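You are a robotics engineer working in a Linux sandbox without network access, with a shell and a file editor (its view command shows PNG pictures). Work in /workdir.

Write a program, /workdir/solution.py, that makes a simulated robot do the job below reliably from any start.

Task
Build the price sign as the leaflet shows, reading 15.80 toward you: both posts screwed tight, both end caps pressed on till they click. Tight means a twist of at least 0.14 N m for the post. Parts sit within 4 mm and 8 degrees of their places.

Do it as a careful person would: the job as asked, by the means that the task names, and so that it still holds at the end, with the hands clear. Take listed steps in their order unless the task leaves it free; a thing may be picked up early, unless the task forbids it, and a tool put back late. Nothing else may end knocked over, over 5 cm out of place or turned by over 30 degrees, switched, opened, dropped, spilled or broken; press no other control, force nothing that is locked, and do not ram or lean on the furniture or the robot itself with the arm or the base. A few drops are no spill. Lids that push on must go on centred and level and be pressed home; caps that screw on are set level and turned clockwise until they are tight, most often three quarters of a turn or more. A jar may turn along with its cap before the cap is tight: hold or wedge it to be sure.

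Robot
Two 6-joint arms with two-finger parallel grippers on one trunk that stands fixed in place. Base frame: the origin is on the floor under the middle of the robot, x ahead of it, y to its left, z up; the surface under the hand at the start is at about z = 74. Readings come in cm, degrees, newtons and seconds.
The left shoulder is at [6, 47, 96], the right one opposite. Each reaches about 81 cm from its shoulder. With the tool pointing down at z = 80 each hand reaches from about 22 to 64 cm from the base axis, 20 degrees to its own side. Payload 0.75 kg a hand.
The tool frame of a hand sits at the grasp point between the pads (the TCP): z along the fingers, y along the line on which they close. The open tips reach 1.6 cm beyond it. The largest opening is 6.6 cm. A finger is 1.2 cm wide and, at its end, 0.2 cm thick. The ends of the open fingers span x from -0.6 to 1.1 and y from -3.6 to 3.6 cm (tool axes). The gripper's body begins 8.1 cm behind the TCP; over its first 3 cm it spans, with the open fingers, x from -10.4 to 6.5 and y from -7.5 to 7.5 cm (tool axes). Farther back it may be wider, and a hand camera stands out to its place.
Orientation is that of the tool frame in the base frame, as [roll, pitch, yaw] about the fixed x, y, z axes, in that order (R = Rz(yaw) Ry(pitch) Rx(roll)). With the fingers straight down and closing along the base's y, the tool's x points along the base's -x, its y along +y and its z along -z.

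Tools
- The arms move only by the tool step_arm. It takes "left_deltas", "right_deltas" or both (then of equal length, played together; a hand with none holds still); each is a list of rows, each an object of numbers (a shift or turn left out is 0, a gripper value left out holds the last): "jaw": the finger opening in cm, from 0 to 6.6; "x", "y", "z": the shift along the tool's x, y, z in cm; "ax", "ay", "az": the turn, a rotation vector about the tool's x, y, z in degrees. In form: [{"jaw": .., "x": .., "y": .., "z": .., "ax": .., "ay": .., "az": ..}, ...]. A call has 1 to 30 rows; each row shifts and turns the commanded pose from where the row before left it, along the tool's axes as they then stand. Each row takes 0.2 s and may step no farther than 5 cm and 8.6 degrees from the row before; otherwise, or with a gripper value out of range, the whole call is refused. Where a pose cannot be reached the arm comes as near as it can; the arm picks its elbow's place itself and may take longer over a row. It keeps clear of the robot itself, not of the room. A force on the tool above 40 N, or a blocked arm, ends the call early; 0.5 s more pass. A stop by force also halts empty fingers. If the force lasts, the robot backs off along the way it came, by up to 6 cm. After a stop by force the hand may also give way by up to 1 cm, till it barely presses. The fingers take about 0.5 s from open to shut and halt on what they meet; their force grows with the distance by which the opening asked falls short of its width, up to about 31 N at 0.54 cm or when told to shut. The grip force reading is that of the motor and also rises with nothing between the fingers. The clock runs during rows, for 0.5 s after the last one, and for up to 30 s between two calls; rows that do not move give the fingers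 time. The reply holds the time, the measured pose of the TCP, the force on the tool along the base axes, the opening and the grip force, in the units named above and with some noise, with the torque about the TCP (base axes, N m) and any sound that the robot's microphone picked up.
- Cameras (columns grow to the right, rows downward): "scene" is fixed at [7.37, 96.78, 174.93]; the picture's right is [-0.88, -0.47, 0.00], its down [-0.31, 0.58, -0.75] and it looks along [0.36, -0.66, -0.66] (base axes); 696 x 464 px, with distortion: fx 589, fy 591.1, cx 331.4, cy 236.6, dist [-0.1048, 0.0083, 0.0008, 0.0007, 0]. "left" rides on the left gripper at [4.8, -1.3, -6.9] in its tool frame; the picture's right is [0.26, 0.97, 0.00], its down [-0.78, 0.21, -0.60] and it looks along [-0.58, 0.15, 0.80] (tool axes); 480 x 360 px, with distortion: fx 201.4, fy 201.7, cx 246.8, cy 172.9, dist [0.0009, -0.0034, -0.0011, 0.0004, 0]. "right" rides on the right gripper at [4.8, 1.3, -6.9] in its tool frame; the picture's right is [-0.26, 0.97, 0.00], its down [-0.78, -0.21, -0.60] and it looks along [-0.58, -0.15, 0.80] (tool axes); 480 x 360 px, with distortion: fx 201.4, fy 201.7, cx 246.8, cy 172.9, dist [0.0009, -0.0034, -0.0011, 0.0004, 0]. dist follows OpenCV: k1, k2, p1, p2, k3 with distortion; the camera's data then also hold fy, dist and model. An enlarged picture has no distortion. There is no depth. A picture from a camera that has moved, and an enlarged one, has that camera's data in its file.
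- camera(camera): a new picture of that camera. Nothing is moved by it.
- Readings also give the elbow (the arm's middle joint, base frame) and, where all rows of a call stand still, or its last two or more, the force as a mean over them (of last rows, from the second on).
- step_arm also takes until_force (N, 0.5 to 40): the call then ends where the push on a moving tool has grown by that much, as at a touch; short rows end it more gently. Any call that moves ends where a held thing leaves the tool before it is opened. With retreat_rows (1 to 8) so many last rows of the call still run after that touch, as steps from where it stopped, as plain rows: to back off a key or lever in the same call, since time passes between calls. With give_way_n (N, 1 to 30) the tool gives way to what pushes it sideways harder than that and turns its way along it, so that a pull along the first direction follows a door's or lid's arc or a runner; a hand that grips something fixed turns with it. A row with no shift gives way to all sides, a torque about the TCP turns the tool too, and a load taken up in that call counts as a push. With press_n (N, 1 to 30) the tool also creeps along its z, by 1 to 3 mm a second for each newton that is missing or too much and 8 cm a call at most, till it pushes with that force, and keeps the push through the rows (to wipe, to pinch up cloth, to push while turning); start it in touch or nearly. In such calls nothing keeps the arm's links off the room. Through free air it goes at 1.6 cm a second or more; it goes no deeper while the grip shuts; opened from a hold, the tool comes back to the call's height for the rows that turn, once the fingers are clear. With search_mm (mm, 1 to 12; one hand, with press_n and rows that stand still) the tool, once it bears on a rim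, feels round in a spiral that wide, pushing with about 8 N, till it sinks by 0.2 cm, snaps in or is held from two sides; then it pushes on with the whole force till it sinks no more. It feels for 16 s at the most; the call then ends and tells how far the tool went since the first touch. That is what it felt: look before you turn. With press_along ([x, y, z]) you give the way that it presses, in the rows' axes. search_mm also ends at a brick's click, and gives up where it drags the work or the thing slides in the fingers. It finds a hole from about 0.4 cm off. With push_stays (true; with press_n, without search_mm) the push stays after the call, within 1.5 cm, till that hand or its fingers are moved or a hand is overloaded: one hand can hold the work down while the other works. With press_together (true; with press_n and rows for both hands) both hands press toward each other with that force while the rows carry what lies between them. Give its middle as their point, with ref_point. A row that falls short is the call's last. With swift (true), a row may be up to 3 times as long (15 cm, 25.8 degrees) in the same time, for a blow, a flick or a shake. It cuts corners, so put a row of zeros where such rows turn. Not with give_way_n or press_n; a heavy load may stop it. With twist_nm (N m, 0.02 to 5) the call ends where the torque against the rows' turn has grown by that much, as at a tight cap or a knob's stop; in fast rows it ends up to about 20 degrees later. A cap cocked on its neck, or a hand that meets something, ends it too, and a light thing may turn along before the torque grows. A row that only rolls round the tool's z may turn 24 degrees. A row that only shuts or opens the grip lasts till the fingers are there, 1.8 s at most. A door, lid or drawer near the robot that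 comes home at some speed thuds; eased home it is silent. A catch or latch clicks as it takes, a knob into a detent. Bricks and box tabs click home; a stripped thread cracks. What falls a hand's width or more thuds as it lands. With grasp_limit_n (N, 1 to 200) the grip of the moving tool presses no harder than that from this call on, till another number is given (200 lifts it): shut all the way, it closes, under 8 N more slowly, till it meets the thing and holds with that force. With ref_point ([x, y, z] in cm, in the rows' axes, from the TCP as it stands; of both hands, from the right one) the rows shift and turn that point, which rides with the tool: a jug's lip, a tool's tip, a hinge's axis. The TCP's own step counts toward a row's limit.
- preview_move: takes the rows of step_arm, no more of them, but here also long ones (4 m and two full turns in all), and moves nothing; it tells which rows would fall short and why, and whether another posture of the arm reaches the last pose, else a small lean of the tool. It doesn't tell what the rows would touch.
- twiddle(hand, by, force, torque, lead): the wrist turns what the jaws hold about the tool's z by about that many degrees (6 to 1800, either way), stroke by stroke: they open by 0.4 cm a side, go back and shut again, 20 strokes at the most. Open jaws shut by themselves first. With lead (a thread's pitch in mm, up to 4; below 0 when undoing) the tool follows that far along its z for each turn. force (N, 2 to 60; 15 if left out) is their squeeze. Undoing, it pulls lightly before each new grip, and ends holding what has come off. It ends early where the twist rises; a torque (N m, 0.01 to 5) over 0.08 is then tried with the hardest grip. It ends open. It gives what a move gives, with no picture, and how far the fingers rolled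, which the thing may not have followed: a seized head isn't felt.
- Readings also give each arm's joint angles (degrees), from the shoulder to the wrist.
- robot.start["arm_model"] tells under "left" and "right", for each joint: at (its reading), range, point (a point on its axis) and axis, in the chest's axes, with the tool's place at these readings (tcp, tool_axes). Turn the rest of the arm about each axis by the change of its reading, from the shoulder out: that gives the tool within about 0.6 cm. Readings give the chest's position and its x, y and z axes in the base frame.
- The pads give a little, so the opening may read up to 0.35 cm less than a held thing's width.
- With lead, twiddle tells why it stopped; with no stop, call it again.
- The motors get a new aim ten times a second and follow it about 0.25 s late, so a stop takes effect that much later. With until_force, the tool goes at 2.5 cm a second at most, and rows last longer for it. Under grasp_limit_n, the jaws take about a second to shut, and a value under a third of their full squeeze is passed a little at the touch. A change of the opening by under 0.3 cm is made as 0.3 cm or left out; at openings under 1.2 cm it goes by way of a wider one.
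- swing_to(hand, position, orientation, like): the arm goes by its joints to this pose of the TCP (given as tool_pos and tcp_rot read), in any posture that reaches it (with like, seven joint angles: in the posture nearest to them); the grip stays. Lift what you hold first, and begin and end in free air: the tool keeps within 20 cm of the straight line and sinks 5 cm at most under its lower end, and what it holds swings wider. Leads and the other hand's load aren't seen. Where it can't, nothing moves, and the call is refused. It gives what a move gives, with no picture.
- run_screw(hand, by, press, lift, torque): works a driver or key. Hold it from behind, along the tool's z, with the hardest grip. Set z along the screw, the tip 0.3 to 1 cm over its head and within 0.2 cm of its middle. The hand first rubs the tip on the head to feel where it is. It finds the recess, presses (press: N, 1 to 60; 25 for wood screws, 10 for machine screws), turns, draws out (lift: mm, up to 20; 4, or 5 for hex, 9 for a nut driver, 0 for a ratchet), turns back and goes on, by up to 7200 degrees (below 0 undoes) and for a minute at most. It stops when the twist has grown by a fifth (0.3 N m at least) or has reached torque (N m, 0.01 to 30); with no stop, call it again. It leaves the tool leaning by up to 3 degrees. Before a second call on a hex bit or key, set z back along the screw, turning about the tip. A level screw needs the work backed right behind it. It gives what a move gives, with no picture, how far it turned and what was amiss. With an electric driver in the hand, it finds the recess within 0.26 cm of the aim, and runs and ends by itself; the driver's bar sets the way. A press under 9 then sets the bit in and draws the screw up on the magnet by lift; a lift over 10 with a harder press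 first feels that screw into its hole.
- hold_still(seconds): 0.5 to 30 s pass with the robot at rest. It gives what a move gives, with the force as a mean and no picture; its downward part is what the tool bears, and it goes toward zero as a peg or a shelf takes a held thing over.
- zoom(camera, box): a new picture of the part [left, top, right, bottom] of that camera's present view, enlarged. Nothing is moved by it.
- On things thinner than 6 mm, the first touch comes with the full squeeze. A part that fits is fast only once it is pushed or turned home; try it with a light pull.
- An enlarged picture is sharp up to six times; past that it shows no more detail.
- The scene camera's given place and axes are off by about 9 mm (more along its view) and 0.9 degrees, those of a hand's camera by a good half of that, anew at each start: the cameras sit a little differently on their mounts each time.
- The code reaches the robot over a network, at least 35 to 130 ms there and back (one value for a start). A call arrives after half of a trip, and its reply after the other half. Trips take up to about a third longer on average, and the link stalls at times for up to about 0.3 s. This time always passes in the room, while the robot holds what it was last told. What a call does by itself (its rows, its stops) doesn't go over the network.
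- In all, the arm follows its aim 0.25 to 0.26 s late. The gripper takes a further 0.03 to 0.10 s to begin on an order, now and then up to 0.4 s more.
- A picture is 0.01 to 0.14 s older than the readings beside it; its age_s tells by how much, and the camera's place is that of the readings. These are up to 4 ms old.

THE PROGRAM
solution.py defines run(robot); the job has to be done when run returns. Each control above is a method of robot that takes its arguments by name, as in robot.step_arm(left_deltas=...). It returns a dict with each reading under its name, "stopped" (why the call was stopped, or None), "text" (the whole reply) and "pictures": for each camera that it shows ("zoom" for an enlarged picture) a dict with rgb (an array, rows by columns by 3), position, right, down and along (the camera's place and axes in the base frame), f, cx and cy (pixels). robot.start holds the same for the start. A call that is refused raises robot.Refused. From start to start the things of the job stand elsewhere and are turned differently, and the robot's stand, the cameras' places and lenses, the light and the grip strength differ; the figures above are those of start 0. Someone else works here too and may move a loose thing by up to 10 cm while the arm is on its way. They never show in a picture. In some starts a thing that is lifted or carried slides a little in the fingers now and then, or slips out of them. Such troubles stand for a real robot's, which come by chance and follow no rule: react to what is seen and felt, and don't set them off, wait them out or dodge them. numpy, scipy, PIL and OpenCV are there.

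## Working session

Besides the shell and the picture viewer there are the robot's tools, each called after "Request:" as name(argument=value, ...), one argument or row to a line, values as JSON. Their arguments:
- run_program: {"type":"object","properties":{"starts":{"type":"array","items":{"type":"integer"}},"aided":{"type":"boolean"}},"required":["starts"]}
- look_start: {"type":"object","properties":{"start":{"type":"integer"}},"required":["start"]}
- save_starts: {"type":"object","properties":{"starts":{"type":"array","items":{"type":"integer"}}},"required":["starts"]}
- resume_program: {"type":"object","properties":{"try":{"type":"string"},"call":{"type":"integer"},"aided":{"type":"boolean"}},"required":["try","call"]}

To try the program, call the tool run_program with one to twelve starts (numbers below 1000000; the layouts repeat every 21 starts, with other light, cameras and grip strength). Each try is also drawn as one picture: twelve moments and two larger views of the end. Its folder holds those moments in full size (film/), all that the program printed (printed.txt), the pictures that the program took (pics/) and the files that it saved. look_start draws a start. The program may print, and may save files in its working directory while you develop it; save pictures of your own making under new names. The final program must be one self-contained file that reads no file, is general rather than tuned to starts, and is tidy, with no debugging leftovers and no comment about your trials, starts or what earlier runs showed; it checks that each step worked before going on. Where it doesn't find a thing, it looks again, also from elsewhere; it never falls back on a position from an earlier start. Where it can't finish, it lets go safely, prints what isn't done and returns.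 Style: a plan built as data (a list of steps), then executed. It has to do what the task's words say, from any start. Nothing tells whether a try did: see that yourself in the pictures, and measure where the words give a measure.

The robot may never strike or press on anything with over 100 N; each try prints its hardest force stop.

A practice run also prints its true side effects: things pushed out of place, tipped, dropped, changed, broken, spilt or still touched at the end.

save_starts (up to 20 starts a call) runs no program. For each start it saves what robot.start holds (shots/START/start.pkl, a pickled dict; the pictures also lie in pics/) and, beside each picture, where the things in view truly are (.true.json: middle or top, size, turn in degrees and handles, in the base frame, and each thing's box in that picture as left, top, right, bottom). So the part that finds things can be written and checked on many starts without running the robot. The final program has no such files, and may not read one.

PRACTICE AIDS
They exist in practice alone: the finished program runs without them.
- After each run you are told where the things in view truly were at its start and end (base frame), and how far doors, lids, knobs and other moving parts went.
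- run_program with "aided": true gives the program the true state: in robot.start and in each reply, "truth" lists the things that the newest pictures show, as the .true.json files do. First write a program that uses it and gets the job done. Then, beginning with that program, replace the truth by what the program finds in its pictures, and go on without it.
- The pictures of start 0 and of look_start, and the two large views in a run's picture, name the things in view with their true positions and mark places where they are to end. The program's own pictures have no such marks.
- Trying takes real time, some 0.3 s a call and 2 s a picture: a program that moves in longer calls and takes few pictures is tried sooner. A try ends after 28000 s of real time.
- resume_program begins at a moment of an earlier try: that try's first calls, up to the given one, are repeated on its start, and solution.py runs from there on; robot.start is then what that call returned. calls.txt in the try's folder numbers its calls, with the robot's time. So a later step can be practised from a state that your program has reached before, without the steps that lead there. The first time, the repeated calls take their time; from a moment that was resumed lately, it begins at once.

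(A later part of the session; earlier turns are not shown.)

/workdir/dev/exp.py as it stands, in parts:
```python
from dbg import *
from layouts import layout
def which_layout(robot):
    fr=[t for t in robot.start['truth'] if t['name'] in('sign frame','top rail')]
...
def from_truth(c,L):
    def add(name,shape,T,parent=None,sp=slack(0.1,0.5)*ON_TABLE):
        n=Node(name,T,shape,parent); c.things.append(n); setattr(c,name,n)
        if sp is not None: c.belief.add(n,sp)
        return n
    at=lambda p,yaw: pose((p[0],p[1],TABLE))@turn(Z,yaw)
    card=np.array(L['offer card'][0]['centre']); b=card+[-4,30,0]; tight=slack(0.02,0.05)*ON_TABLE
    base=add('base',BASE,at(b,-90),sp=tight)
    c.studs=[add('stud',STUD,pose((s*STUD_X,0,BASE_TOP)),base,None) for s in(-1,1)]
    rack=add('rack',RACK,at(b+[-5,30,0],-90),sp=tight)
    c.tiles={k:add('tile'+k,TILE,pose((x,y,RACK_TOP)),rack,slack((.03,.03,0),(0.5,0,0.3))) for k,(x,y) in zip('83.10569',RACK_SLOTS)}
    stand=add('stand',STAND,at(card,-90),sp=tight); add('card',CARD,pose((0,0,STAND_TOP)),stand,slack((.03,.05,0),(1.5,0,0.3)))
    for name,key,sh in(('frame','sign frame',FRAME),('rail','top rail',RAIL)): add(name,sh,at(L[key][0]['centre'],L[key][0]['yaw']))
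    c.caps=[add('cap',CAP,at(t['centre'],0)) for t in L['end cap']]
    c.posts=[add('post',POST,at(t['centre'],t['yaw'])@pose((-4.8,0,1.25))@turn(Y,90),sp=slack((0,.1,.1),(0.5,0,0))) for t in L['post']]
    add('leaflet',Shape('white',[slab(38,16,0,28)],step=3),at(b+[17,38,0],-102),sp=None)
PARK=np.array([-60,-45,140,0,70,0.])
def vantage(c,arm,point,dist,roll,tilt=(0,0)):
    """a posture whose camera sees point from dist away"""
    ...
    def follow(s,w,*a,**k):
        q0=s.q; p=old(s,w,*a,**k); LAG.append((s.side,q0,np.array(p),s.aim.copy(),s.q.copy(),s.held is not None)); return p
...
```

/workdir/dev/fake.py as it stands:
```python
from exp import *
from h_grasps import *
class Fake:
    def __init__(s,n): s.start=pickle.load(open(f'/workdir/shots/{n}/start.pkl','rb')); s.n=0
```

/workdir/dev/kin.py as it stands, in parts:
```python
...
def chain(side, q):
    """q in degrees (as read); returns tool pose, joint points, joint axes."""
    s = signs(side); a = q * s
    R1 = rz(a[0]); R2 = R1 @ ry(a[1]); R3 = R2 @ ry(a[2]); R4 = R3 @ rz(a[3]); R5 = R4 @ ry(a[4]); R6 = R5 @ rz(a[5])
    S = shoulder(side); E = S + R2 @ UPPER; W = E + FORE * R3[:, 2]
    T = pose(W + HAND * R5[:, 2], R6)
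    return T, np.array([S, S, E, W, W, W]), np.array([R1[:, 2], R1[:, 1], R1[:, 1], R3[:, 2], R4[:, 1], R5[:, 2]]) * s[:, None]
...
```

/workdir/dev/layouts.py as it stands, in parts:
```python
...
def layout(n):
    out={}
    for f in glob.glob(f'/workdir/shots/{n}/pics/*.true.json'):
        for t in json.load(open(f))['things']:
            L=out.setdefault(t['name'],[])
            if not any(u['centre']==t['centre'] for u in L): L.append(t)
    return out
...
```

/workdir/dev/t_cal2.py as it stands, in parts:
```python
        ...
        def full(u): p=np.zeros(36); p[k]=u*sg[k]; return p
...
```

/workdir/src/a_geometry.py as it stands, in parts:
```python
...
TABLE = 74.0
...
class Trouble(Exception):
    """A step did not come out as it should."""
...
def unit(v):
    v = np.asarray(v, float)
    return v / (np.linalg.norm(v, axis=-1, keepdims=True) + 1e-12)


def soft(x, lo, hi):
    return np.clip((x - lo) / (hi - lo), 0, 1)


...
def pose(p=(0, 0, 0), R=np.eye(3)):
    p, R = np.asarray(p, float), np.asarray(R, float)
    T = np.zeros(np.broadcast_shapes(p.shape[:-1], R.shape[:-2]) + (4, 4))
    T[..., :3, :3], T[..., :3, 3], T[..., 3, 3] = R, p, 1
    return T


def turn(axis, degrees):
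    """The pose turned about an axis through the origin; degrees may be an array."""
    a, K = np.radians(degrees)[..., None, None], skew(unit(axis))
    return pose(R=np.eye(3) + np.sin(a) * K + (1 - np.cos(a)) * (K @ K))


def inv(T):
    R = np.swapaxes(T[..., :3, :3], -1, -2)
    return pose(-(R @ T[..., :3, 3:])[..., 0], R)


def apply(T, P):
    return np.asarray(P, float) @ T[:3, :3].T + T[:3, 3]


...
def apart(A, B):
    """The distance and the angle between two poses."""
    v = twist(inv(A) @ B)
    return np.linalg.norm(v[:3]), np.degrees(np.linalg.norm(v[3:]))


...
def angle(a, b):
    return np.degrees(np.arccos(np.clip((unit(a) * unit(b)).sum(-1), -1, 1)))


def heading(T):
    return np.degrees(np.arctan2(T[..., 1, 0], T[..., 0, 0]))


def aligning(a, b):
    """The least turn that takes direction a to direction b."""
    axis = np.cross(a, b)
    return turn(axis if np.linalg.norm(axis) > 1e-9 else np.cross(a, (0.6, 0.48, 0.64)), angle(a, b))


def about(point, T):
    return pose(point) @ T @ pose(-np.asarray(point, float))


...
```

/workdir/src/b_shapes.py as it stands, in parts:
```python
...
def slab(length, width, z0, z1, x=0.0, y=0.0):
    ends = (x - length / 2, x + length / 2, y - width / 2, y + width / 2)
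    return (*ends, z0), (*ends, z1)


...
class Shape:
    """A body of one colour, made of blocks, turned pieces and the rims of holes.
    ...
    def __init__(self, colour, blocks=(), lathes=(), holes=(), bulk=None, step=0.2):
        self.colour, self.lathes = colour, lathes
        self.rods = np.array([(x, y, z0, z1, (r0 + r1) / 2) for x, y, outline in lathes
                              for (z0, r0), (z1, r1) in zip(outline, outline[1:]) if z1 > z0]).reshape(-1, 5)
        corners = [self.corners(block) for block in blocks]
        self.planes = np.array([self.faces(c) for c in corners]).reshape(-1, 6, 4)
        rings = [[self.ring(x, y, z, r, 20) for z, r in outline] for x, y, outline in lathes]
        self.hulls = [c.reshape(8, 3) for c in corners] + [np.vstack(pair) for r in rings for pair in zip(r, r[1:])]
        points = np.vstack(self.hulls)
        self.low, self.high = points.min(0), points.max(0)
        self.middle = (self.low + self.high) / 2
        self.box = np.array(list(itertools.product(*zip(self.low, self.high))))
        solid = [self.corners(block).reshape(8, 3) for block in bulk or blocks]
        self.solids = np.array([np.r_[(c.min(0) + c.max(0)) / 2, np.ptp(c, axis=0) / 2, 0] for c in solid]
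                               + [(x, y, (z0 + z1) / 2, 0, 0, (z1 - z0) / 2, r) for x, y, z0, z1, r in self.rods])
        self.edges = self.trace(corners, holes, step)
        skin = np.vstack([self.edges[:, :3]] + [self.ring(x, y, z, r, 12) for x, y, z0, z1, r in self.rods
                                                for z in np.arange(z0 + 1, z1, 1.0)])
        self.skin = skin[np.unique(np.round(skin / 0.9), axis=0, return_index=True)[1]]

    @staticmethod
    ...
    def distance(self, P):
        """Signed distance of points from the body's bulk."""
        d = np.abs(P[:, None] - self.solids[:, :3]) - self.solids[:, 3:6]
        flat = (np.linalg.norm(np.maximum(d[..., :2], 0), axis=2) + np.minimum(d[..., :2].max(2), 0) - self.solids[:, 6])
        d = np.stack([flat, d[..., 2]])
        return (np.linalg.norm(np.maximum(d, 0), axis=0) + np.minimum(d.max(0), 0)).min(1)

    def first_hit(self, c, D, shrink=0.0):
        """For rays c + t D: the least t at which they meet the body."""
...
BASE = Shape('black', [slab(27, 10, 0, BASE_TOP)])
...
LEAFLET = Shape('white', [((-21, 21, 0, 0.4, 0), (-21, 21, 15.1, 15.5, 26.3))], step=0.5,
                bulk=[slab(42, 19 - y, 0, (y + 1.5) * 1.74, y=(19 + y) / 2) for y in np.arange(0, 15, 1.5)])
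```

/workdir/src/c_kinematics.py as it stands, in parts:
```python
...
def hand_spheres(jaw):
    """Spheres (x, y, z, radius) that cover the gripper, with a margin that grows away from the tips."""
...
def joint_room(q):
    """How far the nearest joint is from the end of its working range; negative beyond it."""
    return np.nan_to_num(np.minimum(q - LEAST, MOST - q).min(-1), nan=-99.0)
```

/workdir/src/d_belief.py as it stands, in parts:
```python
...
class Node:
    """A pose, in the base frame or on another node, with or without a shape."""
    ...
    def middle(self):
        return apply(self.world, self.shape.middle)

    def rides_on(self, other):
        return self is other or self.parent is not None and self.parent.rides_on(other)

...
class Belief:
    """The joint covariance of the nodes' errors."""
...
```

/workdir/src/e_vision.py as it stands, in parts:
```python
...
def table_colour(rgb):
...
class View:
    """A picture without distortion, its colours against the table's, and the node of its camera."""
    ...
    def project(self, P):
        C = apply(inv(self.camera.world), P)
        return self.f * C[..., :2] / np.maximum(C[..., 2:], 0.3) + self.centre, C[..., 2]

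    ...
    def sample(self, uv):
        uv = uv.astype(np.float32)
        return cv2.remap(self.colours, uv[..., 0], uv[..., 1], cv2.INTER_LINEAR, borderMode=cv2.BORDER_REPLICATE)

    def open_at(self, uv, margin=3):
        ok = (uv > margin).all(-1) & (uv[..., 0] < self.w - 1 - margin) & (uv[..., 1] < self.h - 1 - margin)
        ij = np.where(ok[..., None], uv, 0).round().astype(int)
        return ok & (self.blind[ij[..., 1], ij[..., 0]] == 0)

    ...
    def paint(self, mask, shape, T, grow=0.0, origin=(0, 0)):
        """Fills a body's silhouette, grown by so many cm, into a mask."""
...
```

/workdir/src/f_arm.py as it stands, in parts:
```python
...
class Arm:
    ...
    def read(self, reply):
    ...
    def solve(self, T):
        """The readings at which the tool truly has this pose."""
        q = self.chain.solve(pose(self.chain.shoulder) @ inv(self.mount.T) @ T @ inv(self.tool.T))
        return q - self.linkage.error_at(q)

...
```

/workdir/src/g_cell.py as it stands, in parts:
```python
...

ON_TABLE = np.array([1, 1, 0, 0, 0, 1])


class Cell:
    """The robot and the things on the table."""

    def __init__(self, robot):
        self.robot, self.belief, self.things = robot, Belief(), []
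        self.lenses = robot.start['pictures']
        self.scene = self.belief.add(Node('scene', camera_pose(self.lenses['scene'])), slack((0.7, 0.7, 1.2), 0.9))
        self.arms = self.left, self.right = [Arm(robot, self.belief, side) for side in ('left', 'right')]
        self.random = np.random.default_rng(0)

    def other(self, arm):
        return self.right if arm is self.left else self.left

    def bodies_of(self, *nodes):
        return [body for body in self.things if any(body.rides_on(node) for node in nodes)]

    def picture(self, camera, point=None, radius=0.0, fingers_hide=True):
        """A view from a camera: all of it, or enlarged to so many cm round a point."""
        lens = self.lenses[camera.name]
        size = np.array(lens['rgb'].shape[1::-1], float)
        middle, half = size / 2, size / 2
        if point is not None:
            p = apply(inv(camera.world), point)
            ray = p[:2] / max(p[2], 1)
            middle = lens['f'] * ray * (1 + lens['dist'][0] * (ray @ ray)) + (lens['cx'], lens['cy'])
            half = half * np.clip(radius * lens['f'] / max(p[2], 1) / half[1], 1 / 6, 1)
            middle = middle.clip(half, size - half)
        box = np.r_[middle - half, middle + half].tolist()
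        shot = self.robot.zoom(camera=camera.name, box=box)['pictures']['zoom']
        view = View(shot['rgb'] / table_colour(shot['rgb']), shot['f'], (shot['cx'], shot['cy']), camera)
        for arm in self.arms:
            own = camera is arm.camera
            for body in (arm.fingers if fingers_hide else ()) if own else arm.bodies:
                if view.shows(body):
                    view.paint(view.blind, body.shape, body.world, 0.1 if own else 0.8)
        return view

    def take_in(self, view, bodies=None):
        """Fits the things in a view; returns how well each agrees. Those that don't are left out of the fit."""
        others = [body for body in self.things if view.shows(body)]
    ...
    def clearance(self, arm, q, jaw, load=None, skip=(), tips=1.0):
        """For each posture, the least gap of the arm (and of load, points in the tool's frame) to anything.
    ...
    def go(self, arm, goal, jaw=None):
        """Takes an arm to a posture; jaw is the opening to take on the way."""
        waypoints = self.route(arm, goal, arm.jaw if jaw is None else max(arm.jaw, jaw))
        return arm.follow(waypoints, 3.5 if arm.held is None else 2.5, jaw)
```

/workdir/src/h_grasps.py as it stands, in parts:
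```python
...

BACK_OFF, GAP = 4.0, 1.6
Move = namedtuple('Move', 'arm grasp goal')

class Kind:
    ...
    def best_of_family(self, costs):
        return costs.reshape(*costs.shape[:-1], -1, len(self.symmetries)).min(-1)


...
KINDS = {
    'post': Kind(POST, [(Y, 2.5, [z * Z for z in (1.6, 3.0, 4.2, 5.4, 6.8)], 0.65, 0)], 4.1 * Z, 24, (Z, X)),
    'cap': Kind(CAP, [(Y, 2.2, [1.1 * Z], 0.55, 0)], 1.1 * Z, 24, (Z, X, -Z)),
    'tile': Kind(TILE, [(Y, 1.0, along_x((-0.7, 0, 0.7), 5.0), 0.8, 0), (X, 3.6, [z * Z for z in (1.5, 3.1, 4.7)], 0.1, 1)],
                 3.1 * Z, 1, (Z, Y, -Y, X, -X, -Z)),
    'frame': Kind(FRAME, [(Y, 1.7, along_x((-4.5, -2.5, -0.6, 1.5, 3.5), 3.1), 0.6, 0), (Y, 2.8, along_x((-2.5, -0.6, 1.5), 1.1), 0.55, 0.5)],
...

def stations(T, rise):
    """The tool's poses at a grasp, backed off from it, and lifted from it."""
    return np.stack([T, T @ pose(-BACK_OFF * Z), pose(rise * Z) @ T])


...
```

```bash
cd /workdir && python3 dev/layouts.py; cat dev/layouts.py dev/mont.py; ls runs; cat shots/0/pics/000_scene.true.json | head -c 1500
```

```text
0 card (64,-25 F (50,-29,-86) R (57,-29,-96) P (44,12,-101) (70,-23,-74) C (39,9,-174) (40,-13,108)
1 card (69,-20 F (49,-20,-68) R (60,-21,-85) P (46,44,-129) (50,2,-15) C (48,22,-46) (54,16,63)
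2 card (69,-20 F (46,-30,-92) R (41,-8,-16) P (49,23,-95) (52,10,-91) C (55,20,157) (46,9,-51)
3 card (64,-35 F (36,-26,89) R (53,-38,101) P (39,10,97) (71,-19,44) C (46,13,-104) (50,-6,53)
4 card (59,-20 F (42,-8,-7) R (47,-33,-95) P (42,44,-59) (40,-21,-103) C (44,17,-119) (33,16,-36)
5 card (64,-25 F (54,-31,-78) R (31,-10,79) P (45,17,160) (43,5,-19) C (51,11,6) (49,-5,-111)
6 card (69,-20 F (36,-11,-63) R (54,-20,-73) P (42,25,-158) (54,7,122) C (50,21,-98) (42,9,-180)
7 card (64,-20 F (35,-21,130) R (57,-26,-84) P (37,35,116) (48,-1,-25) C (71,24,-52) (47,14,52)
8 card (69,-20 F (55,-23,-84) R (63,-25,-92) P (47,39,-149) (44,-11,47) C (50,14,15) (57,4,-163)
9 card (59,-20 F (50,-27,89) R (32,-26,-75) P (43,23,-178) (38,16,10) C (39,37,-96) (46,4,-113)
10 card (64,-25 F (50,-25,-88) R (58,-25,100) P (32,17,114) (38,-10,55) C (44,9,26) (47,-5,51)
11 card (69,-20 F (57,-16,-90) R (61,-25,-89) P (69,32,82) (38,-17,-71) C (48,24,-43) (44,2,-168)
12 card (69,-20 F (52,-23,-90) R (61,-21,-76) P (56,11,-113) (41,-1,-127) C (39,34,-50) (47,-22,-80)
13 card (59,-20 F (34,-18,90) R (53,-24,-93) P (39,16,173) (43,-7,138) C (40,32,-167) (32,9,-67)
14 card (69,-20 F (50,-23,94) R (61,-23,-88) P (38,43,50) (48,3,63) C (48,17,159) (56,18,27)
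15 card (59,-20 F (38,-24,-103) R (47,-21,-92) P (70,13,42) (35,6,10) C (40,19,157) (37,11,-16)
16 card (64,-35 F (35,-26,159) R (58,-43,87) P (59,12,176) (42,-1,-120) C (70,12,81) (47,-15,-7)
17 card (64,-25 F (42,-25,-64) R (57,-34,-97) P (65,39,-60) (40,0,37) C (44,22,56) (49,-9,60)
18 card (59,-15 F (29,-13,-98) R (54,-20,-91) P (40,13,-51) (25,4,-117) C (45,23,-2) (47,-5,160)
19 card (59,-15 F (33,-12,-153) R (51,-21,-94) P (34,32,58) (34,11,84) C (42,14,-156) (45,7,-118)
sign frame [32.9, -12.3, 79.5] [29.0, 2.8, 11.1] -153.0 0 [74.0, 85.1]
figure one tile [46.5, 36.9, 77.6] [3.6, 1.0, 6.2] -90.0 0 [74.5, 80.7]
figure five tile [53.5, 47.7, 77.6] [3.6, 1.0, 6.2] -90.0 0 [74.5, 80.7]
point tile [46.5, 42.3, 77.6] [3.6, 1.0, 6.2] -90.0 0 [74.5, 80.7]
figure eight tile [46.5, 53.1, 77.6] [3.6, 1.0, 6.2] -90.0 0 [74.5, 80.7]
figure zero tile [53.5, 53.1, 77.6] [3.6, 1.0, 6.2] -90.0 0 [74.5, 80.7]
top rail [50.8, -20.8, 75.4] [29.4, 2.8, 2.8] -94.0 0 [74.0, 76.8]
offer card [59.0, -15.0, 78.1] [18.0, 0.5, 7.5] -90.0 0 [74.4, 81.9]
post [34.3, 32.2, 75.2] [2.5, 2.5, 9.6] 58.0 90 [74.0, 76.5]
end cap [42.5, 14.2, 75.1] [2.2, 2.2, 2.2] -156.0 0 [74.0, 76.2]
figure nine tile [53.5, 36.9, 77.6] [3.6, 1.0, 6.2] -90.0 0 [74.5, 80.7]
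figure three tile [46.5, 47.7, 77.6] [3.6, 1.0, 6.2] -90.0 0 [74.5, 80.7]
figure six tile [53.5, 42.3, 77.6] [3.6, 1.0, 6.2] -90.0 0 [74.5, 80.7]
sign base [55.0, 15.0, 75.2] [27.0, 10.0, 2.5] -90.0 0 [74.0, 76.5]
import json,glob
def layout(n):
    out={}
    for f in glob.glob(f'/workdir/shots/{n}/pics/*.true.json'):
        for t in json.load(open(f))['things']:
            L=out.setdefault(t['name'],[])
            if not any(u['centre']==t['centre'] for u in L): L.append(t)
    return out
if __name__=='__main__':
    names={}
    for n in range(20):
        L=layout(n); f=lambda k:' '.join('(%.0f,%.0f,%d)'%(t['centre'][0],t['centre'][1],t['yaw']) for t in L.get(k,[]))
        print(n,'card',f('offer card')[:-5],'F',f('sign frame'),'R',f('top rail'),'P',f('post'),'C',f('end cap'))
        for k,v in L.items(): names[k]=v[0]
    for k,v in names.items(): print(k,v['centre'],v['size'],v['yaw'],v['tilt'],v['foot_top_z'])
import sys
from PIL import Image
def mont(files, cols, out, scale=1.0):
    ims=[Image.open(f).convert('RGB') for f in files]
    w=int(max(i.width for i in ims)*scale); h=int(max(i.height for i in ims)*scale)
    rows=(len(ims)+cols-1)//cols
    W=Image.new('RGB',(w*cols,h*rows))
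    for j,i in enumerate(ims):
        W.paste(i.resize((int(i.width*scale),int(i.height*scale)),Image.LANCZOS),((j%cols)*w,(j//cols)*h))
    W.save(out)
if __name__=='__main__':
    mont(sys.argv[4:], int(sys.argv[2]), sys.argv[1], float(sys.argv[3]))
002_start1
003_start0
004_start7
005_start4
006_start4
007_start25
007_start4
007_start46
008_start15
008_start6
008_start7
009_start6
010_start13
010_start15
011_start13
011_start15
012_start0
013_start15
{"time_s": 0.0, "things": [{"name": "sign frame", "centre": [49.7, -29.2, 79.5], "size": [29.0, 2.8, 11.1], "yaw": -86.0, "tilt": 0, "foot_top_z": [74.0, 85.1], "box": [383, 142, 428, 228]}, {"name": "figure one tile", "centre": [51.5, 26.9, 77.6], "size": [3.6, 1.0, 6.2], "yaw": -90.0, "tilt": 0, "foot_top_z": [74.5, 80.7], "box": [292, 306, 304, 335]}, {"name": "figure five tile", "centre": [58.5, 37.7, 77.6], "size": [3.6, 1.0, 6.2], "yaw": -90.0, "tilt": 0, "foot_top_z": [74.5, 80.7], "box": [235, 329, 251, 359]}, {"name": "point tile", "centre": [51.5, 32.3, 77.6], "size": [3.6, 1.0, 6.2], "yaw": -90.0, "tilt": 0, "foot_top_z": [74.5, 80.7], "box": [278, 324, 292, 353]}, {"name": "figure eight tile", "centre": [51.5, 43.1, 77.6], "size": [3.6, 1.0, 6.2], "yaw": -90.0, "tilt": 0, "foot_top_z": [74.5, 80.7], "box": [249, 361, 265, 392]}, {"name": "figure zero tile", "centre": [58.5, 43.1, 77.6], "size": [3.6, 1.0, 6.2], "yaw": -90.0, "tilt": 0, "foot_top_z": [74.5, 80.7], "box": [219, 347, 236, 377]}, {"name": "top rail", "centre": [57.0, -29.0, 75.4], "size": [29.4, 2.8, 2.8], "yaw": -96.0, "tilt": 0, "foot_top_z": [74.0, 76.8], "box": [350, 160, 411, 219]}, {"name": "offer card", "centre": [64.0, -25.0, 78.1], "size": [18.0, 0.5, 7.5], "yaw": -90.0, "tilt": 0, "foot_top_z": [74.4, 81.9], "box": [339, 151, 369, 206]},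 {"name": "post", "centre": [44.1, 11.6, 75.2], "size": [2.5, 2.5, 9.6], "yaw": -101.0, "tilt": 90, "foot_top_z": [74.0, 76.5], "box": [343, 283, 374, 312]},
```

View /workdir/start0/pics/000_scene.png

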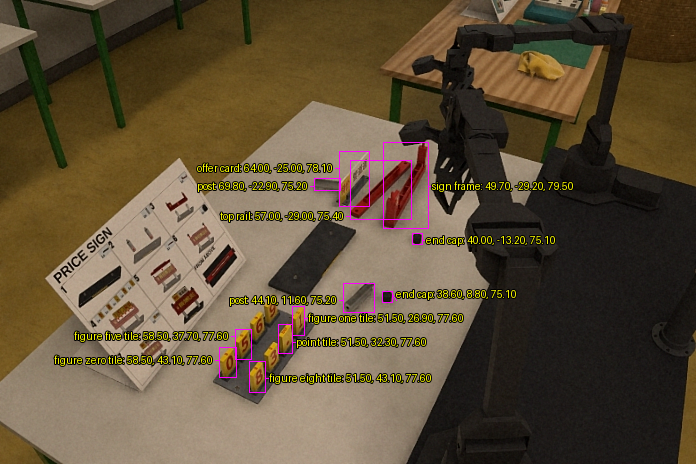

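```bash
cd /workdir && python3 - <<'EOF'
import re
p='src/g_cell.py'; s=open(p).read()
s=s.replace('''ON_TABLE = np.array([1, 1, 0, 0, 0, 1])

''','''ON_TABLE = np.array([1, 1, 0, 0, 0, 1])
PARK = np.array([-60.0, -45, 140, 0, 70, 0])
SIGHT = unit((0, -0.42, 1))  # a direction in which a hand's camera sees past the fingers


class TableMap:
    """A plan of the table in squares of half a cm, with the squares that have been seen to be table."""

    def __init__(self):
        self.points = np.stack(np.meshgrid(np.arange(10, 95, 0.5), np.arange(-70, 70, 0.5), TABLE, indexing='ij'), -1)[:, :, 0]
        self.known = np.zeros(self.points.shape[:2], np.uint8)

    def squares(self, P):
        return ((P[..., :2] - self.points[0, 0, :2]) * 2).round().astype(np.int32).clip(0, np.subtract(self.known.shape, 1))

    def at(self, values, P):
        return values[tuple(np.moveaxis(self.squares(P), -1, 0))]

    def note(self, view):
        uv, z = view.project(self.points)
        c = view.sample(uv)
        self.known |= view.open_at(uv) & (z > 1) & (c.min(2) > 0.6) & (c.min(2) > 0.8 * c.max(2))

    def from_edge(self):
        inner = cv2.morphologyEx(self.known, cv2.MORPH_OPEN, np.ones((7, 7)))
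        rim = max(cv2.findContours(inner, cv2.RETR_EXTERNAL, cv2.CHAIN_APPROX_SIMPLE)[0], key=cv2.contourArea)
        table = cv2.fillConvexPoly(np.zeros_like(inner), cv2.convexHull(rim), 1)
        return cv2.distanceTransform(np.pad(table, 1), cv2.DIST_L2, 5)[1:-1, 1:-1] / 2

    def from_outlines(self, clouds):
        """The distance of each square from the nearest of these clouds of points, seen from above."""
        free = np.ones_like(self.known)
        for cloud in clouds:
            cv2.fillConvexPoly(free, cv2.convexHull(self.squares(cloud)[:, ::-1].copy()), 0)
        return cv2.distanceTransform(free, cv2.DIST_L2, 5) / 2

''')
s=s.replace('''self.robot, self.belief, self.things = robot, Belief(), []''','''self.robot, self.belief, self.things, self.table = robot, Belief(), [], TableMap()''')
s=s.replace('''                    view.paint(view.blind, body.shape, body.world, 0.1 if own else 0.8)
        return view''','''                    view.paint(view.blind, body.shape, body.world, 0.1 if own else 0.8)
        return view

    def outlines(self, but):
        return [apply(body.world, body.shape.skin) for body in self.things if not body.rides_on(but)]''')
s=s.replace('''        return arm.follow(waypoints, 3.5 if arm.held is None else 2.5, jaw)
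''','''        arm.follow(waypoints, 3.5 if arm.held is None else 2.5, jaw)

    def park(self, arm):
        if np.abs(arm.q - PARK).max() > 5:
            self.go(arm, PARK)

    def vantages(self, arm, point, distance):
        """Postures from which an arm's camera has a free view of a point, and how far the tool leans in each."""
        out = point - arm.chain.shoulder
        lean, side, roll = np.array(list(itertools.product(range(-10, 70, 10), (-20, 0, 20), range(0, 360, 30))), float).T
        R = turn(Z, np.degrees(np.arctan2(out[1], out[0]))) @ turn(Y, -lean) @ turn(X, side) @ turn(Z, roll) @ DOWN
        eye = R @ arm.camera.T
        sight = distance * eye[:, :3, :3] @ SIGHT
        q = arm.solve(pose(point - eye[:, :3, 3] - sight) @ R)
        good = joint_room(q) > 4
        for body in self.things:
            back = inv(body.world)
            good &= ~(np.abs(body.shape.first_hit(apply(back, point), -sight @ back[:3, :3].T) * distance - 13) < 10)
        good[good] = self.clearance(arm, q[good], OPEN) > 2
        return q[good], np.hypot(lean, side)[good]
''')
open(p,'w').write(s)

p='src/h_grasps.py'; s=open(p).read()
i=s.index('def stations')
s=s[:i]+'''class Part(Node):
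    """A thing that gets carried."""

    def __init__(self, name, kind):
        super().__init__(name, shape=kind.shape)
        self.kind = kind


def stations(T):
    """The tool's poses at a grasp, backed off from it, and lifted from it."""
    return np.stack([T, T @ pose(-BACK_OFF * Z), pose(RISE * Z) @ T])


def reach_costs(cell, kind, T, among):
    """By pose of the part, arm and grasp: what the grasp costs; infinite where it is out of reach."""
    out = np.full((len(T), 2, len(kind.tools)), np.inf)
    for a, arm in enumerate(cell.arms):
        chosen = np.flatnonzero(among[a])
        tools = T[:, None] @ kind.tools[chosen]
        lean = angle(tools[..., :3, 2], -Z)
        near = (lean < 80) & (np.linalg.norm(tools[..., :3, 3] - HAND * tools[..., :3, 2] - arm.chain.shoulder, axis=2) < 61)
        room = np.full(lean.shape, -1.0)
        room[near] = joint_room(arm.solve(stations(tools[near]))).min(0)
        lever = T[:, 2, :3] @ kind.levers[chosen].T
        out[:, a, chosen] = np.where(room > 0, 3 / (room.clip(0) + 1.5) + (lean / 40) ** 2 + (lever / 3) ** 2
                                     + kind.costs[chosen], np.inf)
    return out


def grasp_costs(cell, part, T, among=True, crowded=True):
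    """By arm and grasp: what it costs to hold a part at T, with the nearness of other things if crowded."""
    kind = part.kind
    costs = reach_costs(cell, kind, T[None], np.broadcast_to(among, (2, len(kind.tools))))[0]
    for (a, arm), width, k in itertools.product(enumerate(cell.arms), np.unique(kind.widths), range(3)):
        chosen = np.flatnonzero(np.isfinite(costs[a]) & (kind.widths == width))
        if len(chosen):
            skip = [part, *cell.other(arm).bodies] + ([] if crowded else cell.things)
            gaps = cell.clearance(arm, arm.solve(stations(T @ kind.tools[chosen])[k]), width + GAP, skip=skip, tips=4.0)
            costs[a, chosen] += np.where(gaps > 0, 0.25 / (gaps.clip(0) + 0.15), np.inf)
    return costs


def best_move(cell, kind, start, end):
    """The cheapest way to take a part from where its grasps cost start to where they cost end."""
    total = kind.best_of_family(start) + kind.best_of_family(end)
    a, family = np.unravel_index(total.argmin(), total.shape)
    first, last = (np.where(kind.family == family, costs[a], np.inf).argmin() for costs in (start, end))
    return Move(total.min(), cell.arms[a], first, kind.tools[last] @ inv(kind.tools[first]))


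def free_spots(cell, part, zone, count):
    """Poses in which a part could rest on the table, and a cost for being near other things or in the zone."""
    table, draw = cell.table, cell.random
    T = (pose(draw.uniform((24, -58, TABLE), (62, 58, TABLE), (40 * count, 3))) @ turn(Z, draw.uniform(0, 360, 40 * count))
         @ draw.choice(part.kind.rests, 40 * count))
    P = part.shape.footing @ T[:, :3, :3].transpose(0, 2, 1) + T[:, None, :3, 3]
    room, edge, aside = (table.at(distances, P).min(1) for distances in
                         (table.from_outlines(cell.outlines(part)), table.from_edge(), table.from_outlines([zone])))
    good = np.flatnonzero((room > 2.5) & (edge > 2.5))
    costs = (8 / room[good] + 2 / edge[good] + 4 * (1 - soft(aside[good], 3, 10)) + 8 * (aside[good] < ZONE_MARGIN + 1))
    kept = np.argsort(costs + draw.uniform(0, 20, len(good)))[:count]
    return T[good[kept]], costs[kept]


def best_stop(cell, part, start, end, zone):
    """The best spot on the table to take a part to on its way to where its grasps cost end, and the move there.

    Where no spot leads on in one move, it is one where the part is nearer to upright and easy to take.
    """
    kind = part.kind
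    spots, costs = free_spots(cell, part, zone, 400)
    arriving, leaving = (np.isfinite(kind.best_of_family(c))[:, kind.family] for c in (start, end))

    def linked(here, there):
        return (kind.best_of_family(here) + kind.best_of_family(there)).min((-2, -1))

    onward = np.concatenate([linked(reach_costs(cell, kind, some, leaving), end) for some in np.array_split(spots, 20)])
    detour = 40 + angle(spots[:, 2, :3], Z) / 10 + np.linalg.norm(spots[:, :2, 3] - (34, 0), axis=1) / 10
    order, best, tried = np.argsort(costs + np.minimum(onward, detour)), (np.inf, None, None), 0
    for some in np.array_split(order, 20):
        guess = costs[some] + np.minimum(onward, detour)[some]
        guess += linked(reach_costs(cell, kind, spots[some], arriving), start)
        for k, least in zip(some[np.argsort(guess)], np.sort(guess)):
            if least + 1 < best[0] and (tried < 8 or best[1] is None):
                here = grasp_costs(cell, part, spots[k], arriving | leaving)
                move, tried = best_move(cell, kind, start, here), tried + 1
                total = costs[k] + move.cost + min(linked(here, end), detour[k])
                best = min(best, (total, spots[k], move), key=lambda option: option[0])
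        if best[0] < costs[some[-1]] + min(onward[some[-1]], detour[some[-1]]) + start.min() + 1.5:
            break
    if best[1] is None:
        raise Trouble(f'no way is found to move the {part.name}')
    return best
'''
s=s.replace('''BACK_OFF, GAP = 4.0, 1.6
Move = namedtuple('Move', 'arm grasp goal')''','''BACK_OFF, RISE, GAP, ZONE_MARGIN = 4.0, 3.6, 1.6, 2.5
Move = namedtuple('Move', 'cost arm grasp spin')''')
open(p,'w').write(s)
p='src/b_shapes.py'; s=open(p).read()
s=s.replace('''        self.skin = skin[np.unique(np.round(skin / 0.9), axis=0, return_index=True)[1]]
''','''        self.skin, self.footing = (skin[np.unique(np.round(skin / size), axis=0, return_index=True)[1]] for size in (0.9, 2.2))
''')
open(p,'w').write(s)

p='dev/exp.py'; s=open(p).read()
s=s.replace('from layouts import layout','from layouts import layout\nfrom h_grasps import *')
s=s.replace('''        n=Node(name,T,shape,parent); c.things''','''        kind=[k for k in KINDS.values() if k.shape is shape]
        n=Part(name,kind[0]) if kind else Node(name,T,shape,parent); n.T,n.parent=T,parent; c.things''')
s=s.replace("add('leaflet',Shape('white',[slab(38,16,0,28)],step=3),at(b+[17,38,0],-102),sp=None)","add('leaflet',LEAFLET,at(b+[11,40,0],-98),sp=None)")
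s=s.replace('PARK=np.array([-60,-45,140,0,70,0.])\n','')
open(p,'w').write(s)
EOF
cat > dev/t_plan.py <<'EOF'
from fake import *
import sys
def sview(c,r):
    p=r.start['pictures']['scene']; K=np.array([[p['f'],0,p['cx']],[0,p.get('fy',p['f']),p['cy']],[0,0,1]])
    K2=K.copy(); K2[1,1]=p['f']; rgb=cv2.undistort(p['rgb'],K,np.array(p['dist']),None,K2)
    return View(rgb/table_colour(rgb),p['f'],(p['cx'],p['cy']),c.scene)
if __name__=='__main__':
  for n in map(int,sys.argv[1:]):
    r=Fake(n); c=Cell(r); from_truth(c,layout(n)); c.table.note(sview(c,r))
    W=pose((38,3,TABLE))@turn(Z,-90); zone=np.vstack([apply(T,BASE.skin) for T in (W,c.base.world)])
    e=c.table.from_edge(); P=c.table.points[e>0]; print(n,'table',P.min(0),P.max(0))
    posts=sorted(c.posts,key=lambda p:-p.at[1]); caps=sorted(c.caps,key=lambda p:-p.at[1])
    k=KINDS['post']; top=(k.tools[:,2,2]<-0.999)&(k.tools[:,2,3]>7)
    jobs=[(posts[0],(-9,0,1.2),top),(posts[1],(9,0,1.2),top),(caps[0],(-13.5,0,19),True),(caps[1],(13.5,0,19),True),(c.frame,(0,0,9.2),True),(c.rail,(0,0,17.6),True),(c.card,(0,0,19),True)]
    for part,p,among in jobs:
        end=grasp_costs(c,part,W@pose(p),among,False); out=[]; t=time.time()
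        for hop in range(4):
            start=grasp_costs(c,part,part.world); m=best_move(c,part.kind,start,end)
            inzone=c.table.at(c.table.from_outlines([zone]),apply(part.world,part.shape.skin)).min()<ZONE_MARGIN
            if m.cost<12 and not inzone: out.append('direct %s %.1f'%(m.arm.side[0],m.cost)); break
            try: tot,spot,m=best_stop(c,part,start,end,zone)
            except Trouble as ex: out.append('FAIL %.1f'%start.min()); break
            part.T=spot@m.spin; part.parent=None
            out.append('%s %.1f/%.1f->(%.0f,%.0f,y%.0f,t%.0f)'%(m.arm.side[0],m.cost,tot,*part.middle[:2],heading(part.T),angle(part.T[:3,2],Z)))
        print('  ',part.name,' | '.join(out),'%.0fs'%(time.time()-t))
EOF
cd dev && python3 t_plan.py 0 2 4
```

```text
0 table [ 21.  -66.5  74. ] [94.5 69.5 74. ]
   post l 4.5/5.8->(30,29,y-135,t0) | direct l 0.7 1s
   post FAIL inf 0s
   cap l 0.8/2.5->(37,40,y-179,t0) | direct l 0.7 1s
   cap r 0.8/2.4->(32,-20,y-94,t0) | direct r 0.7 1s
   frame direct r 0.8 0s
   rail direct r 1.5 0s
   card direct r 2.1 0s
2 table [ 20. -61.  74.] [94.5 69.5 74. ]
   post l 3.6/4.9->(32,29,y50,t0) | direct l 0.7 1s
   post l 1.0/54.5->(44,38,y94,t90) | l 4.4/5.9->(26,-25,y-64,t0) | direct r 0.7 1s
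   cap l 0.9/2.4->(40,45,y-179,t0) | direct l 0.7 1s
   cap l 0.9/3.7->(45,34,y170,t0) | direct l 2.0 1s
   frame direct r 0.8 0s
   rail r 0.9/3.4->(57,-32,y85,t0) | direct r 1.2 0s
   card FAIL inf 0s
4 table [ 18. -62.  74.] [94.5 69.5 74. ]
   post l 1.5/54.3->(31,32,y68,t90) | l 3.4/4.9->(28,34,y82,t0) | direct l 0.7 2s
   post r 3.4/5.1->(62,-43,y46,t0) | direct r 0.7 1s
   cap l 0.9/2.7->(33,46,y-101,t0) | direct l 0.8 1s
   cap l 0.8/3.4->(25,7,y-155,t0) | direct r 0.9 1s
   frame r 0.8/14.7->(37,2,y93,t0) | l 0.8/7.5->(40,40,y88,t0) | direct l 0.7 1s
   rail direct r 1.1 0s
   card direct r 1.4 0s
```

```bash
cd /workdir && cat > src/h_grasps.py <<'EOF'
from g_cell import *
# ---------------------------------------------------------------- ways to hold and move the parts

BACK_OFF, RISE, GAP, ZONE_MARGIN = 4.0, 3.6, 1.6, 2.5
Grasps = namedtuple('Grasps', 'tools openings costs')
Move = namedtuple('Move', 'cost arm tool opening grasp spin')


class Kind:
    """A kind of part: its shape, the ways to hold it and the ways it can rest on the table.

    Each hold is (closing axis, width, points to pinch, how far the tips reach past them, cost); the tool may
    come at the point from any direction across the closing axis. Grasps that a symmetry of the part turns
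    into each other form a family. A part that is hard to reach may be taken askew by one of the skews, about
    its x axis: it then turns as the fingers close.
    """

    def __init__(self, shape, holds, centre, symmetry=1, ups=(Z,), skews=()):
        self.shape, self.skews, self.spins = shape, skews, turn(Z, np.arange(symmetry) * 360 / symmetry)
        rows = []
        for closing, width, points, depth, cost in holds:
            spheres = hand_spheres(width + GAP)
            for point, sign, swing in itertools.product(points, (-1, 1), np.arange(0, 360, 7.5)):
                along = apply(turn(closing, swing), -X if closing[2] else -Z)
                T = pose(point + depth * along, np.c_[np.cross(sign * closing, along), sign * closing, along]) @ pose(-TIP)
                if (shape.distance(apply(T, spheres[:, :3])) - spheres[:, 3]).min() > 0:
                    rows.append((T, point, width, cost, np.cross(closing, point - centre)))
        self.plain, self.points, widths, costs, levers = map(np.array, zip(*rows))
        self.family = np.repeat(np.arange(len(rows)), symmetry)
        self.widths, self.costs, self.tools = widths[self.family], costs[self.family], self.skewed(0)
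        self.levers = (self.spins[:, :3, :3] @ levers[:, None, :, None]).reshape(-1, 3)
        self.rests = []
        for up in ups:
            R = aligning(up, Z)
            points = apply(R, np.vstack(shape.hulls))
            self.rests.append(pose(np.r_[-apply(R, shape.middle)[:2], -points[:, 2].min()]) @ R)

    def skewed(self, degrees):
        return (self.spins @ (about(self.points, turn(X, degrees)) @ self.plain)[:, None]).reshape(-1, 4, 4)

    def by_family(self, costs):
        return costs.reshape(*costs.shape[:-1], -1, len(self.spins)).min(-1)


def along_x(xs, z):
    return [np.array([x, 0, z]) for x in xs]


KINDS = {
    'post': Kind(POST, [(Y, 2.5, [z * Z for z in (1.6, 3.0, 4.2, 5.4, 6.8)], 0.65, 0), (Y, 2.5, [2.4 * Z, 5.8 * Z], 0.25, 2)],
                 4.1 * Z, 24, (Z, X), (15, 30, 42)),
    'cap': Kind(CAP, [(Y, 2.2, [1.1 * Z], 0.55, 0)], 1.1 * Z, 24, (Z, X, -Z)),
    'tile': Kind(TILE, [(Y, 1.0, along_x((-0.7, 0, 0.7), 5.0), 0.8, 0), (X, 3.6, [z * Z for z in (1.5, 3.1, 4.7)], 0.1, 1)],
                 3.1 * Z, 1, (Z, Y, -Y, X, -X, -Z), (6,)),
    'frame': Kind(FRAME, [(Y, 1.7, along_x((-4.5, -2.5, -0.6, 1.5, 3.5), 3.1), 0.6, 0),
                          (Y, 2.8, along_x((-2.5, -0.6, 1.5), 1.1), 0.55, 0.5)], (-0.6, 0, 2.4), 1, (Z, Y, -Y), (8,)),
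    'rail': Kind(RAIL, [(Y, 2.8, along_x((0, 2, 4, 6), 0.9), 0.4, 0)], 0.9 * Z, 2, (Z, Y), (8, 16)),
    'card': Kind(CARD, [(Y, 0.5, along_x((-3, 0, 3, 5.5, 7.5), 6.5), 0.6, 0)], 3.75 * Z, skews=(6, 10, 14, 18)),
}


class Part(Node):
    """A thing that gets carried."""

    def __init__(self, name, kind):
        super().__init__(name, shape=kind.shape)
        self.kind = kind


def stations(T):
    """The tool's poses at a grasp, backed off from it, and lifted from it."""
    return np.stack([T, T @ pose(-BACK_OFF * Z), pose(RISE * Z) @ T])


def reach_costs(cell, kind, T, tools):
    """By arm and grasp: what it costs to hold a part at T; infinite where that is out of reach."""
    tools = T @ tools
    lean, wrists = angle(tools[:, :3, 2], -Z), tools[:, :3, 3] - HAND * tools[:, :3, 2]
    extremes = np.array([(6.8, 0, -7, 1), (-12, 0, -9.5, 1), (0, 7.8, -7, 1), (0, -7.8, -7, 1)])
    fair = (lean < 80) & ((tools[:, 2] @ extremes.T).min(1) > TABLE + 0.5)
    fair &= apply(T, kind.shape.middle)[2] - TABLE > np.abs(tools[:, 2, 1]) * (kind.widths + GAP) / 2
    room = np.full((2, len(tools)), -1.0)
    for a, arm in enumerate(cell.arms):
        near = fair & (np.linalg.norm(wrists - arm.chain.shoulder, axis=1) < 61)
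        room[a, near] = joint_room(arm.solve(stations(tools[near]))).min(0)
    comfort = 3 / (room.clip(0) + 1.5) + (lean / 40) ** 2 + (kind.levers @ T[2, :3] / 3) ** 2 + kind.costs
    return np.where(room > 0, comfort, np.inf)


def grasps_at(cell, part, T, among=True, crowded=True, skew=0):
    """The grasps of a part at T, with the nearness of other things in their costs if it is crowded there."""
    kind, slant = part.kind, np.radians(abs(skew))
    tools, openings = kind.skewed(skew), kind.widths / np.cos(slant) + 1.3 * np.tan(slant) + GAP
    costs = np.where(among, reach_costs(cell, kind, T, tools), np.inf)
    for (a, arm), opening, k in itertools.product(enumerate(cell.arms), np.unique(openings), range(3)):
        chosen = np.flatnonzero(np.isfinite(costs[a]) & (openings == opening))
        if len(chosen):
            skip = [part, *cell.other(arm).bodies] + ([] if crowded else cell.things)
            gaps = cell.clearance(arm, arm.solve(stations(T @ tools[chosen])[k]), opening, skip=skip, tips=4.0)
            costs[a, chosen] += np.where(gaps > 0, 0.25 / (gaps.clip(0) + 0.15), np.inf)
    return Grasps(tools, openings, costs)


def grasps_now(cell, part):
    """The grasps of a part where it is, askew only if there is no good straight one."""
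    best, least = None, np.inf
    for skew in (0, *(s * size for size in part.kind.skews for s in (1, -1))):
        if abs(skew) / max(part.kind.skews, default=1) * 3 + 4 * bool(skew) < least:
            grasps = grasps_at(cell, part, part.world, skew=skew)
            cost = grasps.costs.min() + abs(skew) / max(part.kind.skews, default=1) * 3 + 2 * bool(skew)
            if cost < least:
                best, least = grasps, cost
    if best is None:
        raise Trouble(f'the {part.name} is out of reach')
    return best


def best_move(cell, kind, start, end):
    """The cheapest way to take a part by one of the grasps start and leave it by one of the grasps end."""
    total = kind.by_family(start.costs) + kind.by_family(end.costs)
    a, family = np.unravel_index(total.argmin(), total.shape)
    first, last = (np.where(kind.family == family, grasps.costs[a], np.inf).argmin() for grasps in (start, end))
    return Move(total.min(), cell.arms[a], start.tools[first], start.openings[first], first,
                kind.tools[last] @ inv(kind.tools[first]))


def free_spots(cell, part, zone, count):
    """Poses in which a part could rest on the table; what each costs to pass through, and to stay in."""
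    table, draw = cell.table, cell.random
    T = (pose(draw.uniform((24, -56, TABLE), (60, 56, TABLE), (30 * count, 3))) @ turn(Z, draw.uniform(0, 360, 30 * count))
         @ draw.choice(part.kind.rests + part.kind.rests[:1], 30 * count))
    P = part.shape.footing @ T[:, :3, :3].transpose(0, 2, 1) + T[:, None, :3, 3]
    room, edge, aside = (table.at(distances, P).min(1) for distances in
                         (table.from_outlines(cell.outlines(part)), table.from_edge(), table.from_outlines(zone)))
    good = np.flatnonzero((room > 2.5) & (edge > 3))[:count]
    staying = np.where(aside > ZONE_MARGIN + 1, 4 * (1 - soft(aside, 3, 10)), np.inf)
    return T[good], 3 + 8 / room[good] + 4 / edge[good] + angle(T[good, 2, :3], Z) / 60, staying[good]


def best_stop(cell, part, start, end, zone):
    """The first stop on the cheapest way over spots on the table to one of the grasps end: cost, pose and move."""
    kind = part.kind
    spots, passing, staying = free_spots(cell, part, zone, 300)
    holds = np.array([kind.by_family(reach_costs(cell, kind, T, kind.tools)) for T in spots]).reshape(len(spots), -1)
    first, last, checked = kind.by_family(start.costs).ravel(), kind.by_family(end.costs).ravel(), {}
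    for _ in range(60 if len(spots) else 0):
        rest = passing + staying + (holds + last).min(1)
        for _ in range(3):
            rest = np.minimum(rest, passing + (holds + (holds + rest[:, None]).min(0)).min(1))
        total = rest + (holds + first).min(1)
        k = total.argmin()
        if np.isinf(total[k]):
            break
        if k in checked:
            move = best_move(cell, kind, start, checked[k])
            return total[k], spots[k], move
        checked[k] = grasps_at(cell, part, spots[k])
        holds[k] = kind.by_family(checked[k].costs).ravel()
    return np.inf, None, None
EOF
python3 - <<'EOF'
p='/workdir/dev/t_plan.py'; s=open(p).read()
i=s.index('    for part,p,among in jobs')
s=s[:i]+'''    jobs+=[(c.tiles[k],(x,0,11.2),True) for k,x in zip('15.80',SLOT_X)]
    c.table.known[(c.table.points[...,0]>23)&(c.table.points[...,0]<80)&(np.abs(c.table.points[...,1])<58)]=1
    for part,p,among in jobs:
        end=grasps_at(c,part,W@pose(p),among,False); out=[]; t=time.time()
        for hop in range(4):
            try: start=grasps_now(c,part)
            except Trouble: out.append('UNREACHABLE'); break
            m=best_move(c,part.kind,start,end); sk=lambda m: ' sk%.0f'%apart(m.tool,part.kind.tools[m.grasp])[1] if m and apart(m.tool,part.kind.tools[m.grasp])[1]>1 else ''
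            inzone=c.table.at(c.table.from_outlines([zone]),apply(part.world,part.shape.skin)).min()<ZONE_MARGIN and part.parent is None
            if m.cost<12 and not inzone: out.append('%s%.1f%s'%(m.arm.side[0],m.cost,sk(m))); break
            tot,spot,m=best_stop(c,part,start,end,[zone])
            if spot is None: out.append('FAIL %.1f'%start.costs.min()); break
            part.T=spot@m.spin; part.parent=None
            out.append('%s%.1f%s(%.0f,%.0f,t%.0f)'%(m.arm.side[0],m.cost,sk(m),*part.middle[:2],angle(part.T[:3,2],Z)))
        print(' '+part.name,' '.join(out),'%.0fs'%(time.time()-t) if time.time()-t>5 else '',end=';')
    print()
'''
s=s.replace("e=c.table.from_edge(); P=c.table.points[e>0]; print(n,'table',P.min(0),P.max(0))","print(n,end=':')")
open(p,'w').write(s)
EOF
cd dev && (python3 t_plan.py 0 2 3 4 7 11 > /tmp/a.txt 2>&1 & python3 t_plan.py 15 16 17 18 19 > /tmp/b.txt 2>&1; wait; cat /tmp/a.txt /tmp/b.txt)
```

```text
0: post l4.4(32,28,t0) l0.7 22s; post UNREACHABLE ; cap l0.9(32,50,t0) l0.8 ; cap r0.8(32,-22,t0) r0.7 ; frame r0.8 ; rail r1.5 ; card r2.0 ; tile1 l0.7 ; tile5 l0.7 ; tile. l0.8 ; tile8 l0.9 ; tile0 l1.4 ;
2: post l3.6(34,30,t0) l0.7 18s; post l1.1(39,48,t90) l3.6(27,-20,t0) r0.7 10s; cap l0.9(39,48,t0) l0.7 ; cap l0.9(46,33,t0) l2.0 ; frame r0.8 ; rail r0.9(49,-53,t0) r1.1 ; card r3.2 sk18 ; tile1 l0.7 ; tile5 l0.8 ; tile. l0.8 ; tile8 l1.0 ; tile0 l1.6 ;
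3: post FAIL 0.4 21s; post r7.8(36,-52,t90) r3.4(39,-56,t0) r0.7 12s; cap l0.8(48,53,t0) l0.7 ; cap r1.2(45,-47,t0) r0.7 ; frame r0.7(34,-35,t0) r0.9 ; rail r1.1 ; card r1.5 ; tile1 l0.7 ; tile5 l0.8 ; tile. l0.8 ; tile8 l1.0 ; tile0 l1.4 ;
4: post l1.5(29,28,t90) l3.4(30,34,t0) l0.7 25s; post FAIL 0.4 20s; cap l0.9(35,45,t0) l0.8 ; cap l0.8(24,8,t0) r0.9 ; frame r0.9(29,-39,t0) r1.0 ; rail r1.1 ; card r1.4 ; tile1 l0.6 ; tile5 l0.7 ; tile. l0.7 ; tile8 l0.9 ; tile0 l1.4 ;
7: post l3.6(34,35,t0) l0.7 21s; post l1.6(34,-2,t90) r3.4(40,-49,t0) r0.7 24s; cap l3.3 ; cap l0.9(34,52,t0) l2.0 ; frame r0.8 ; rail r1.7 ; card r4.0 ; tile1 l0.7 ; tile5 l0.7 ; tile. l0.7 ; tile8 l0.9 ; tile0 l1.4 ;
11: post UNREACHABLE ; post r3.3(40,-44,t0) r0.7 13s; cap l0.8(38,33,t0) l0.7 ; cap r1.4(36,-21,t0) r0.7 ; frame r1.0(51,-41,t0) r0.8 ; rail r1.7 ; card r3.2 sk18 ; tile1 l0.7 ; tile5 l0.8 ; tile. l0.8 ; tile8 l1.0 ; tile0 l1.6 ;
15: post UNREACHABLE ; post l4.4(24,-23,t0) r0.7 5s; cap l0.8(32,28,t0) l0.7 ; cap l1.0(25,-7,t0) r0.7 ; frame r0.7(55,-46,t0) r0.9 ; rail r0.9(34,-33,t0) r1.1 ; card r1.4 ; tile1 l0.6 ; tile5 l0.7 ; tile. l0.7 ; tile8 l0.9 ; tile0 l1.4 ;
16: post FAIL 4.3 21s; post r3.9(38,-55,t0) r0.7 13s; cap UNREACHABLE ; cap r0.9(38,-43,t0) r0.8 ; frame r0.9 ; rail r1.5 ; card r1.5 ; tile1 l0.7 ; tile5 l0.8 ; tile. l0.8 ; tile8 l1.0 ; tile0 l1.4 ;
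17: post l1.8(39,55,t90) l3.4(34,53,t0) l0.7 24s; post l4.5(27,-20,t0) r0.7 6s; cap l0.7 ; cap r1.0(35,-46,t0) r0.8 ; frame r0.7(45,-40,t0) r0.8 ; rail r1.2 ; card r2.0 ; tile1 l0.7 ; tile5 l0.7 ; tile. l0.8 ; tile8 l0.9 ; tile0 l1.4 ;
18: post l4.6(30,31,t0) l0.7 17s; post r5.7(38,-39,t0) r0.7 19s; cap l0.9(30,46,t0) l0.8 ; cap r1.0(43,-26,t0) r0.7 ; frame r0.7(57,-48,t0) r0.9 ; rail r6.0(26,-40,t0) r1.3 ; card r1.5 ; tile1 l0.6 ; tile5 l0.7 ; tile. l0.7 ; tile8 l0.9 ; tile0 l1.4 ;
19: post l3.5(30,31,t0) l0.7 16s; post l3.3(24,5,t0) r0.7 5s; cap l0.9(30,46,t0) l0.8 ; cap r2.4(35,-46,t0) r0.8 ; frame r0.7(57,-48,t0) r0.9 ; rail r0.9(46,-32,t0) r1.1 ; card r1.5 ; tile1 l0.6 ; tile5 l0.7 ; tile. l0.7 ; tile8 l0.9 ; tile0 l1.4 ;
```

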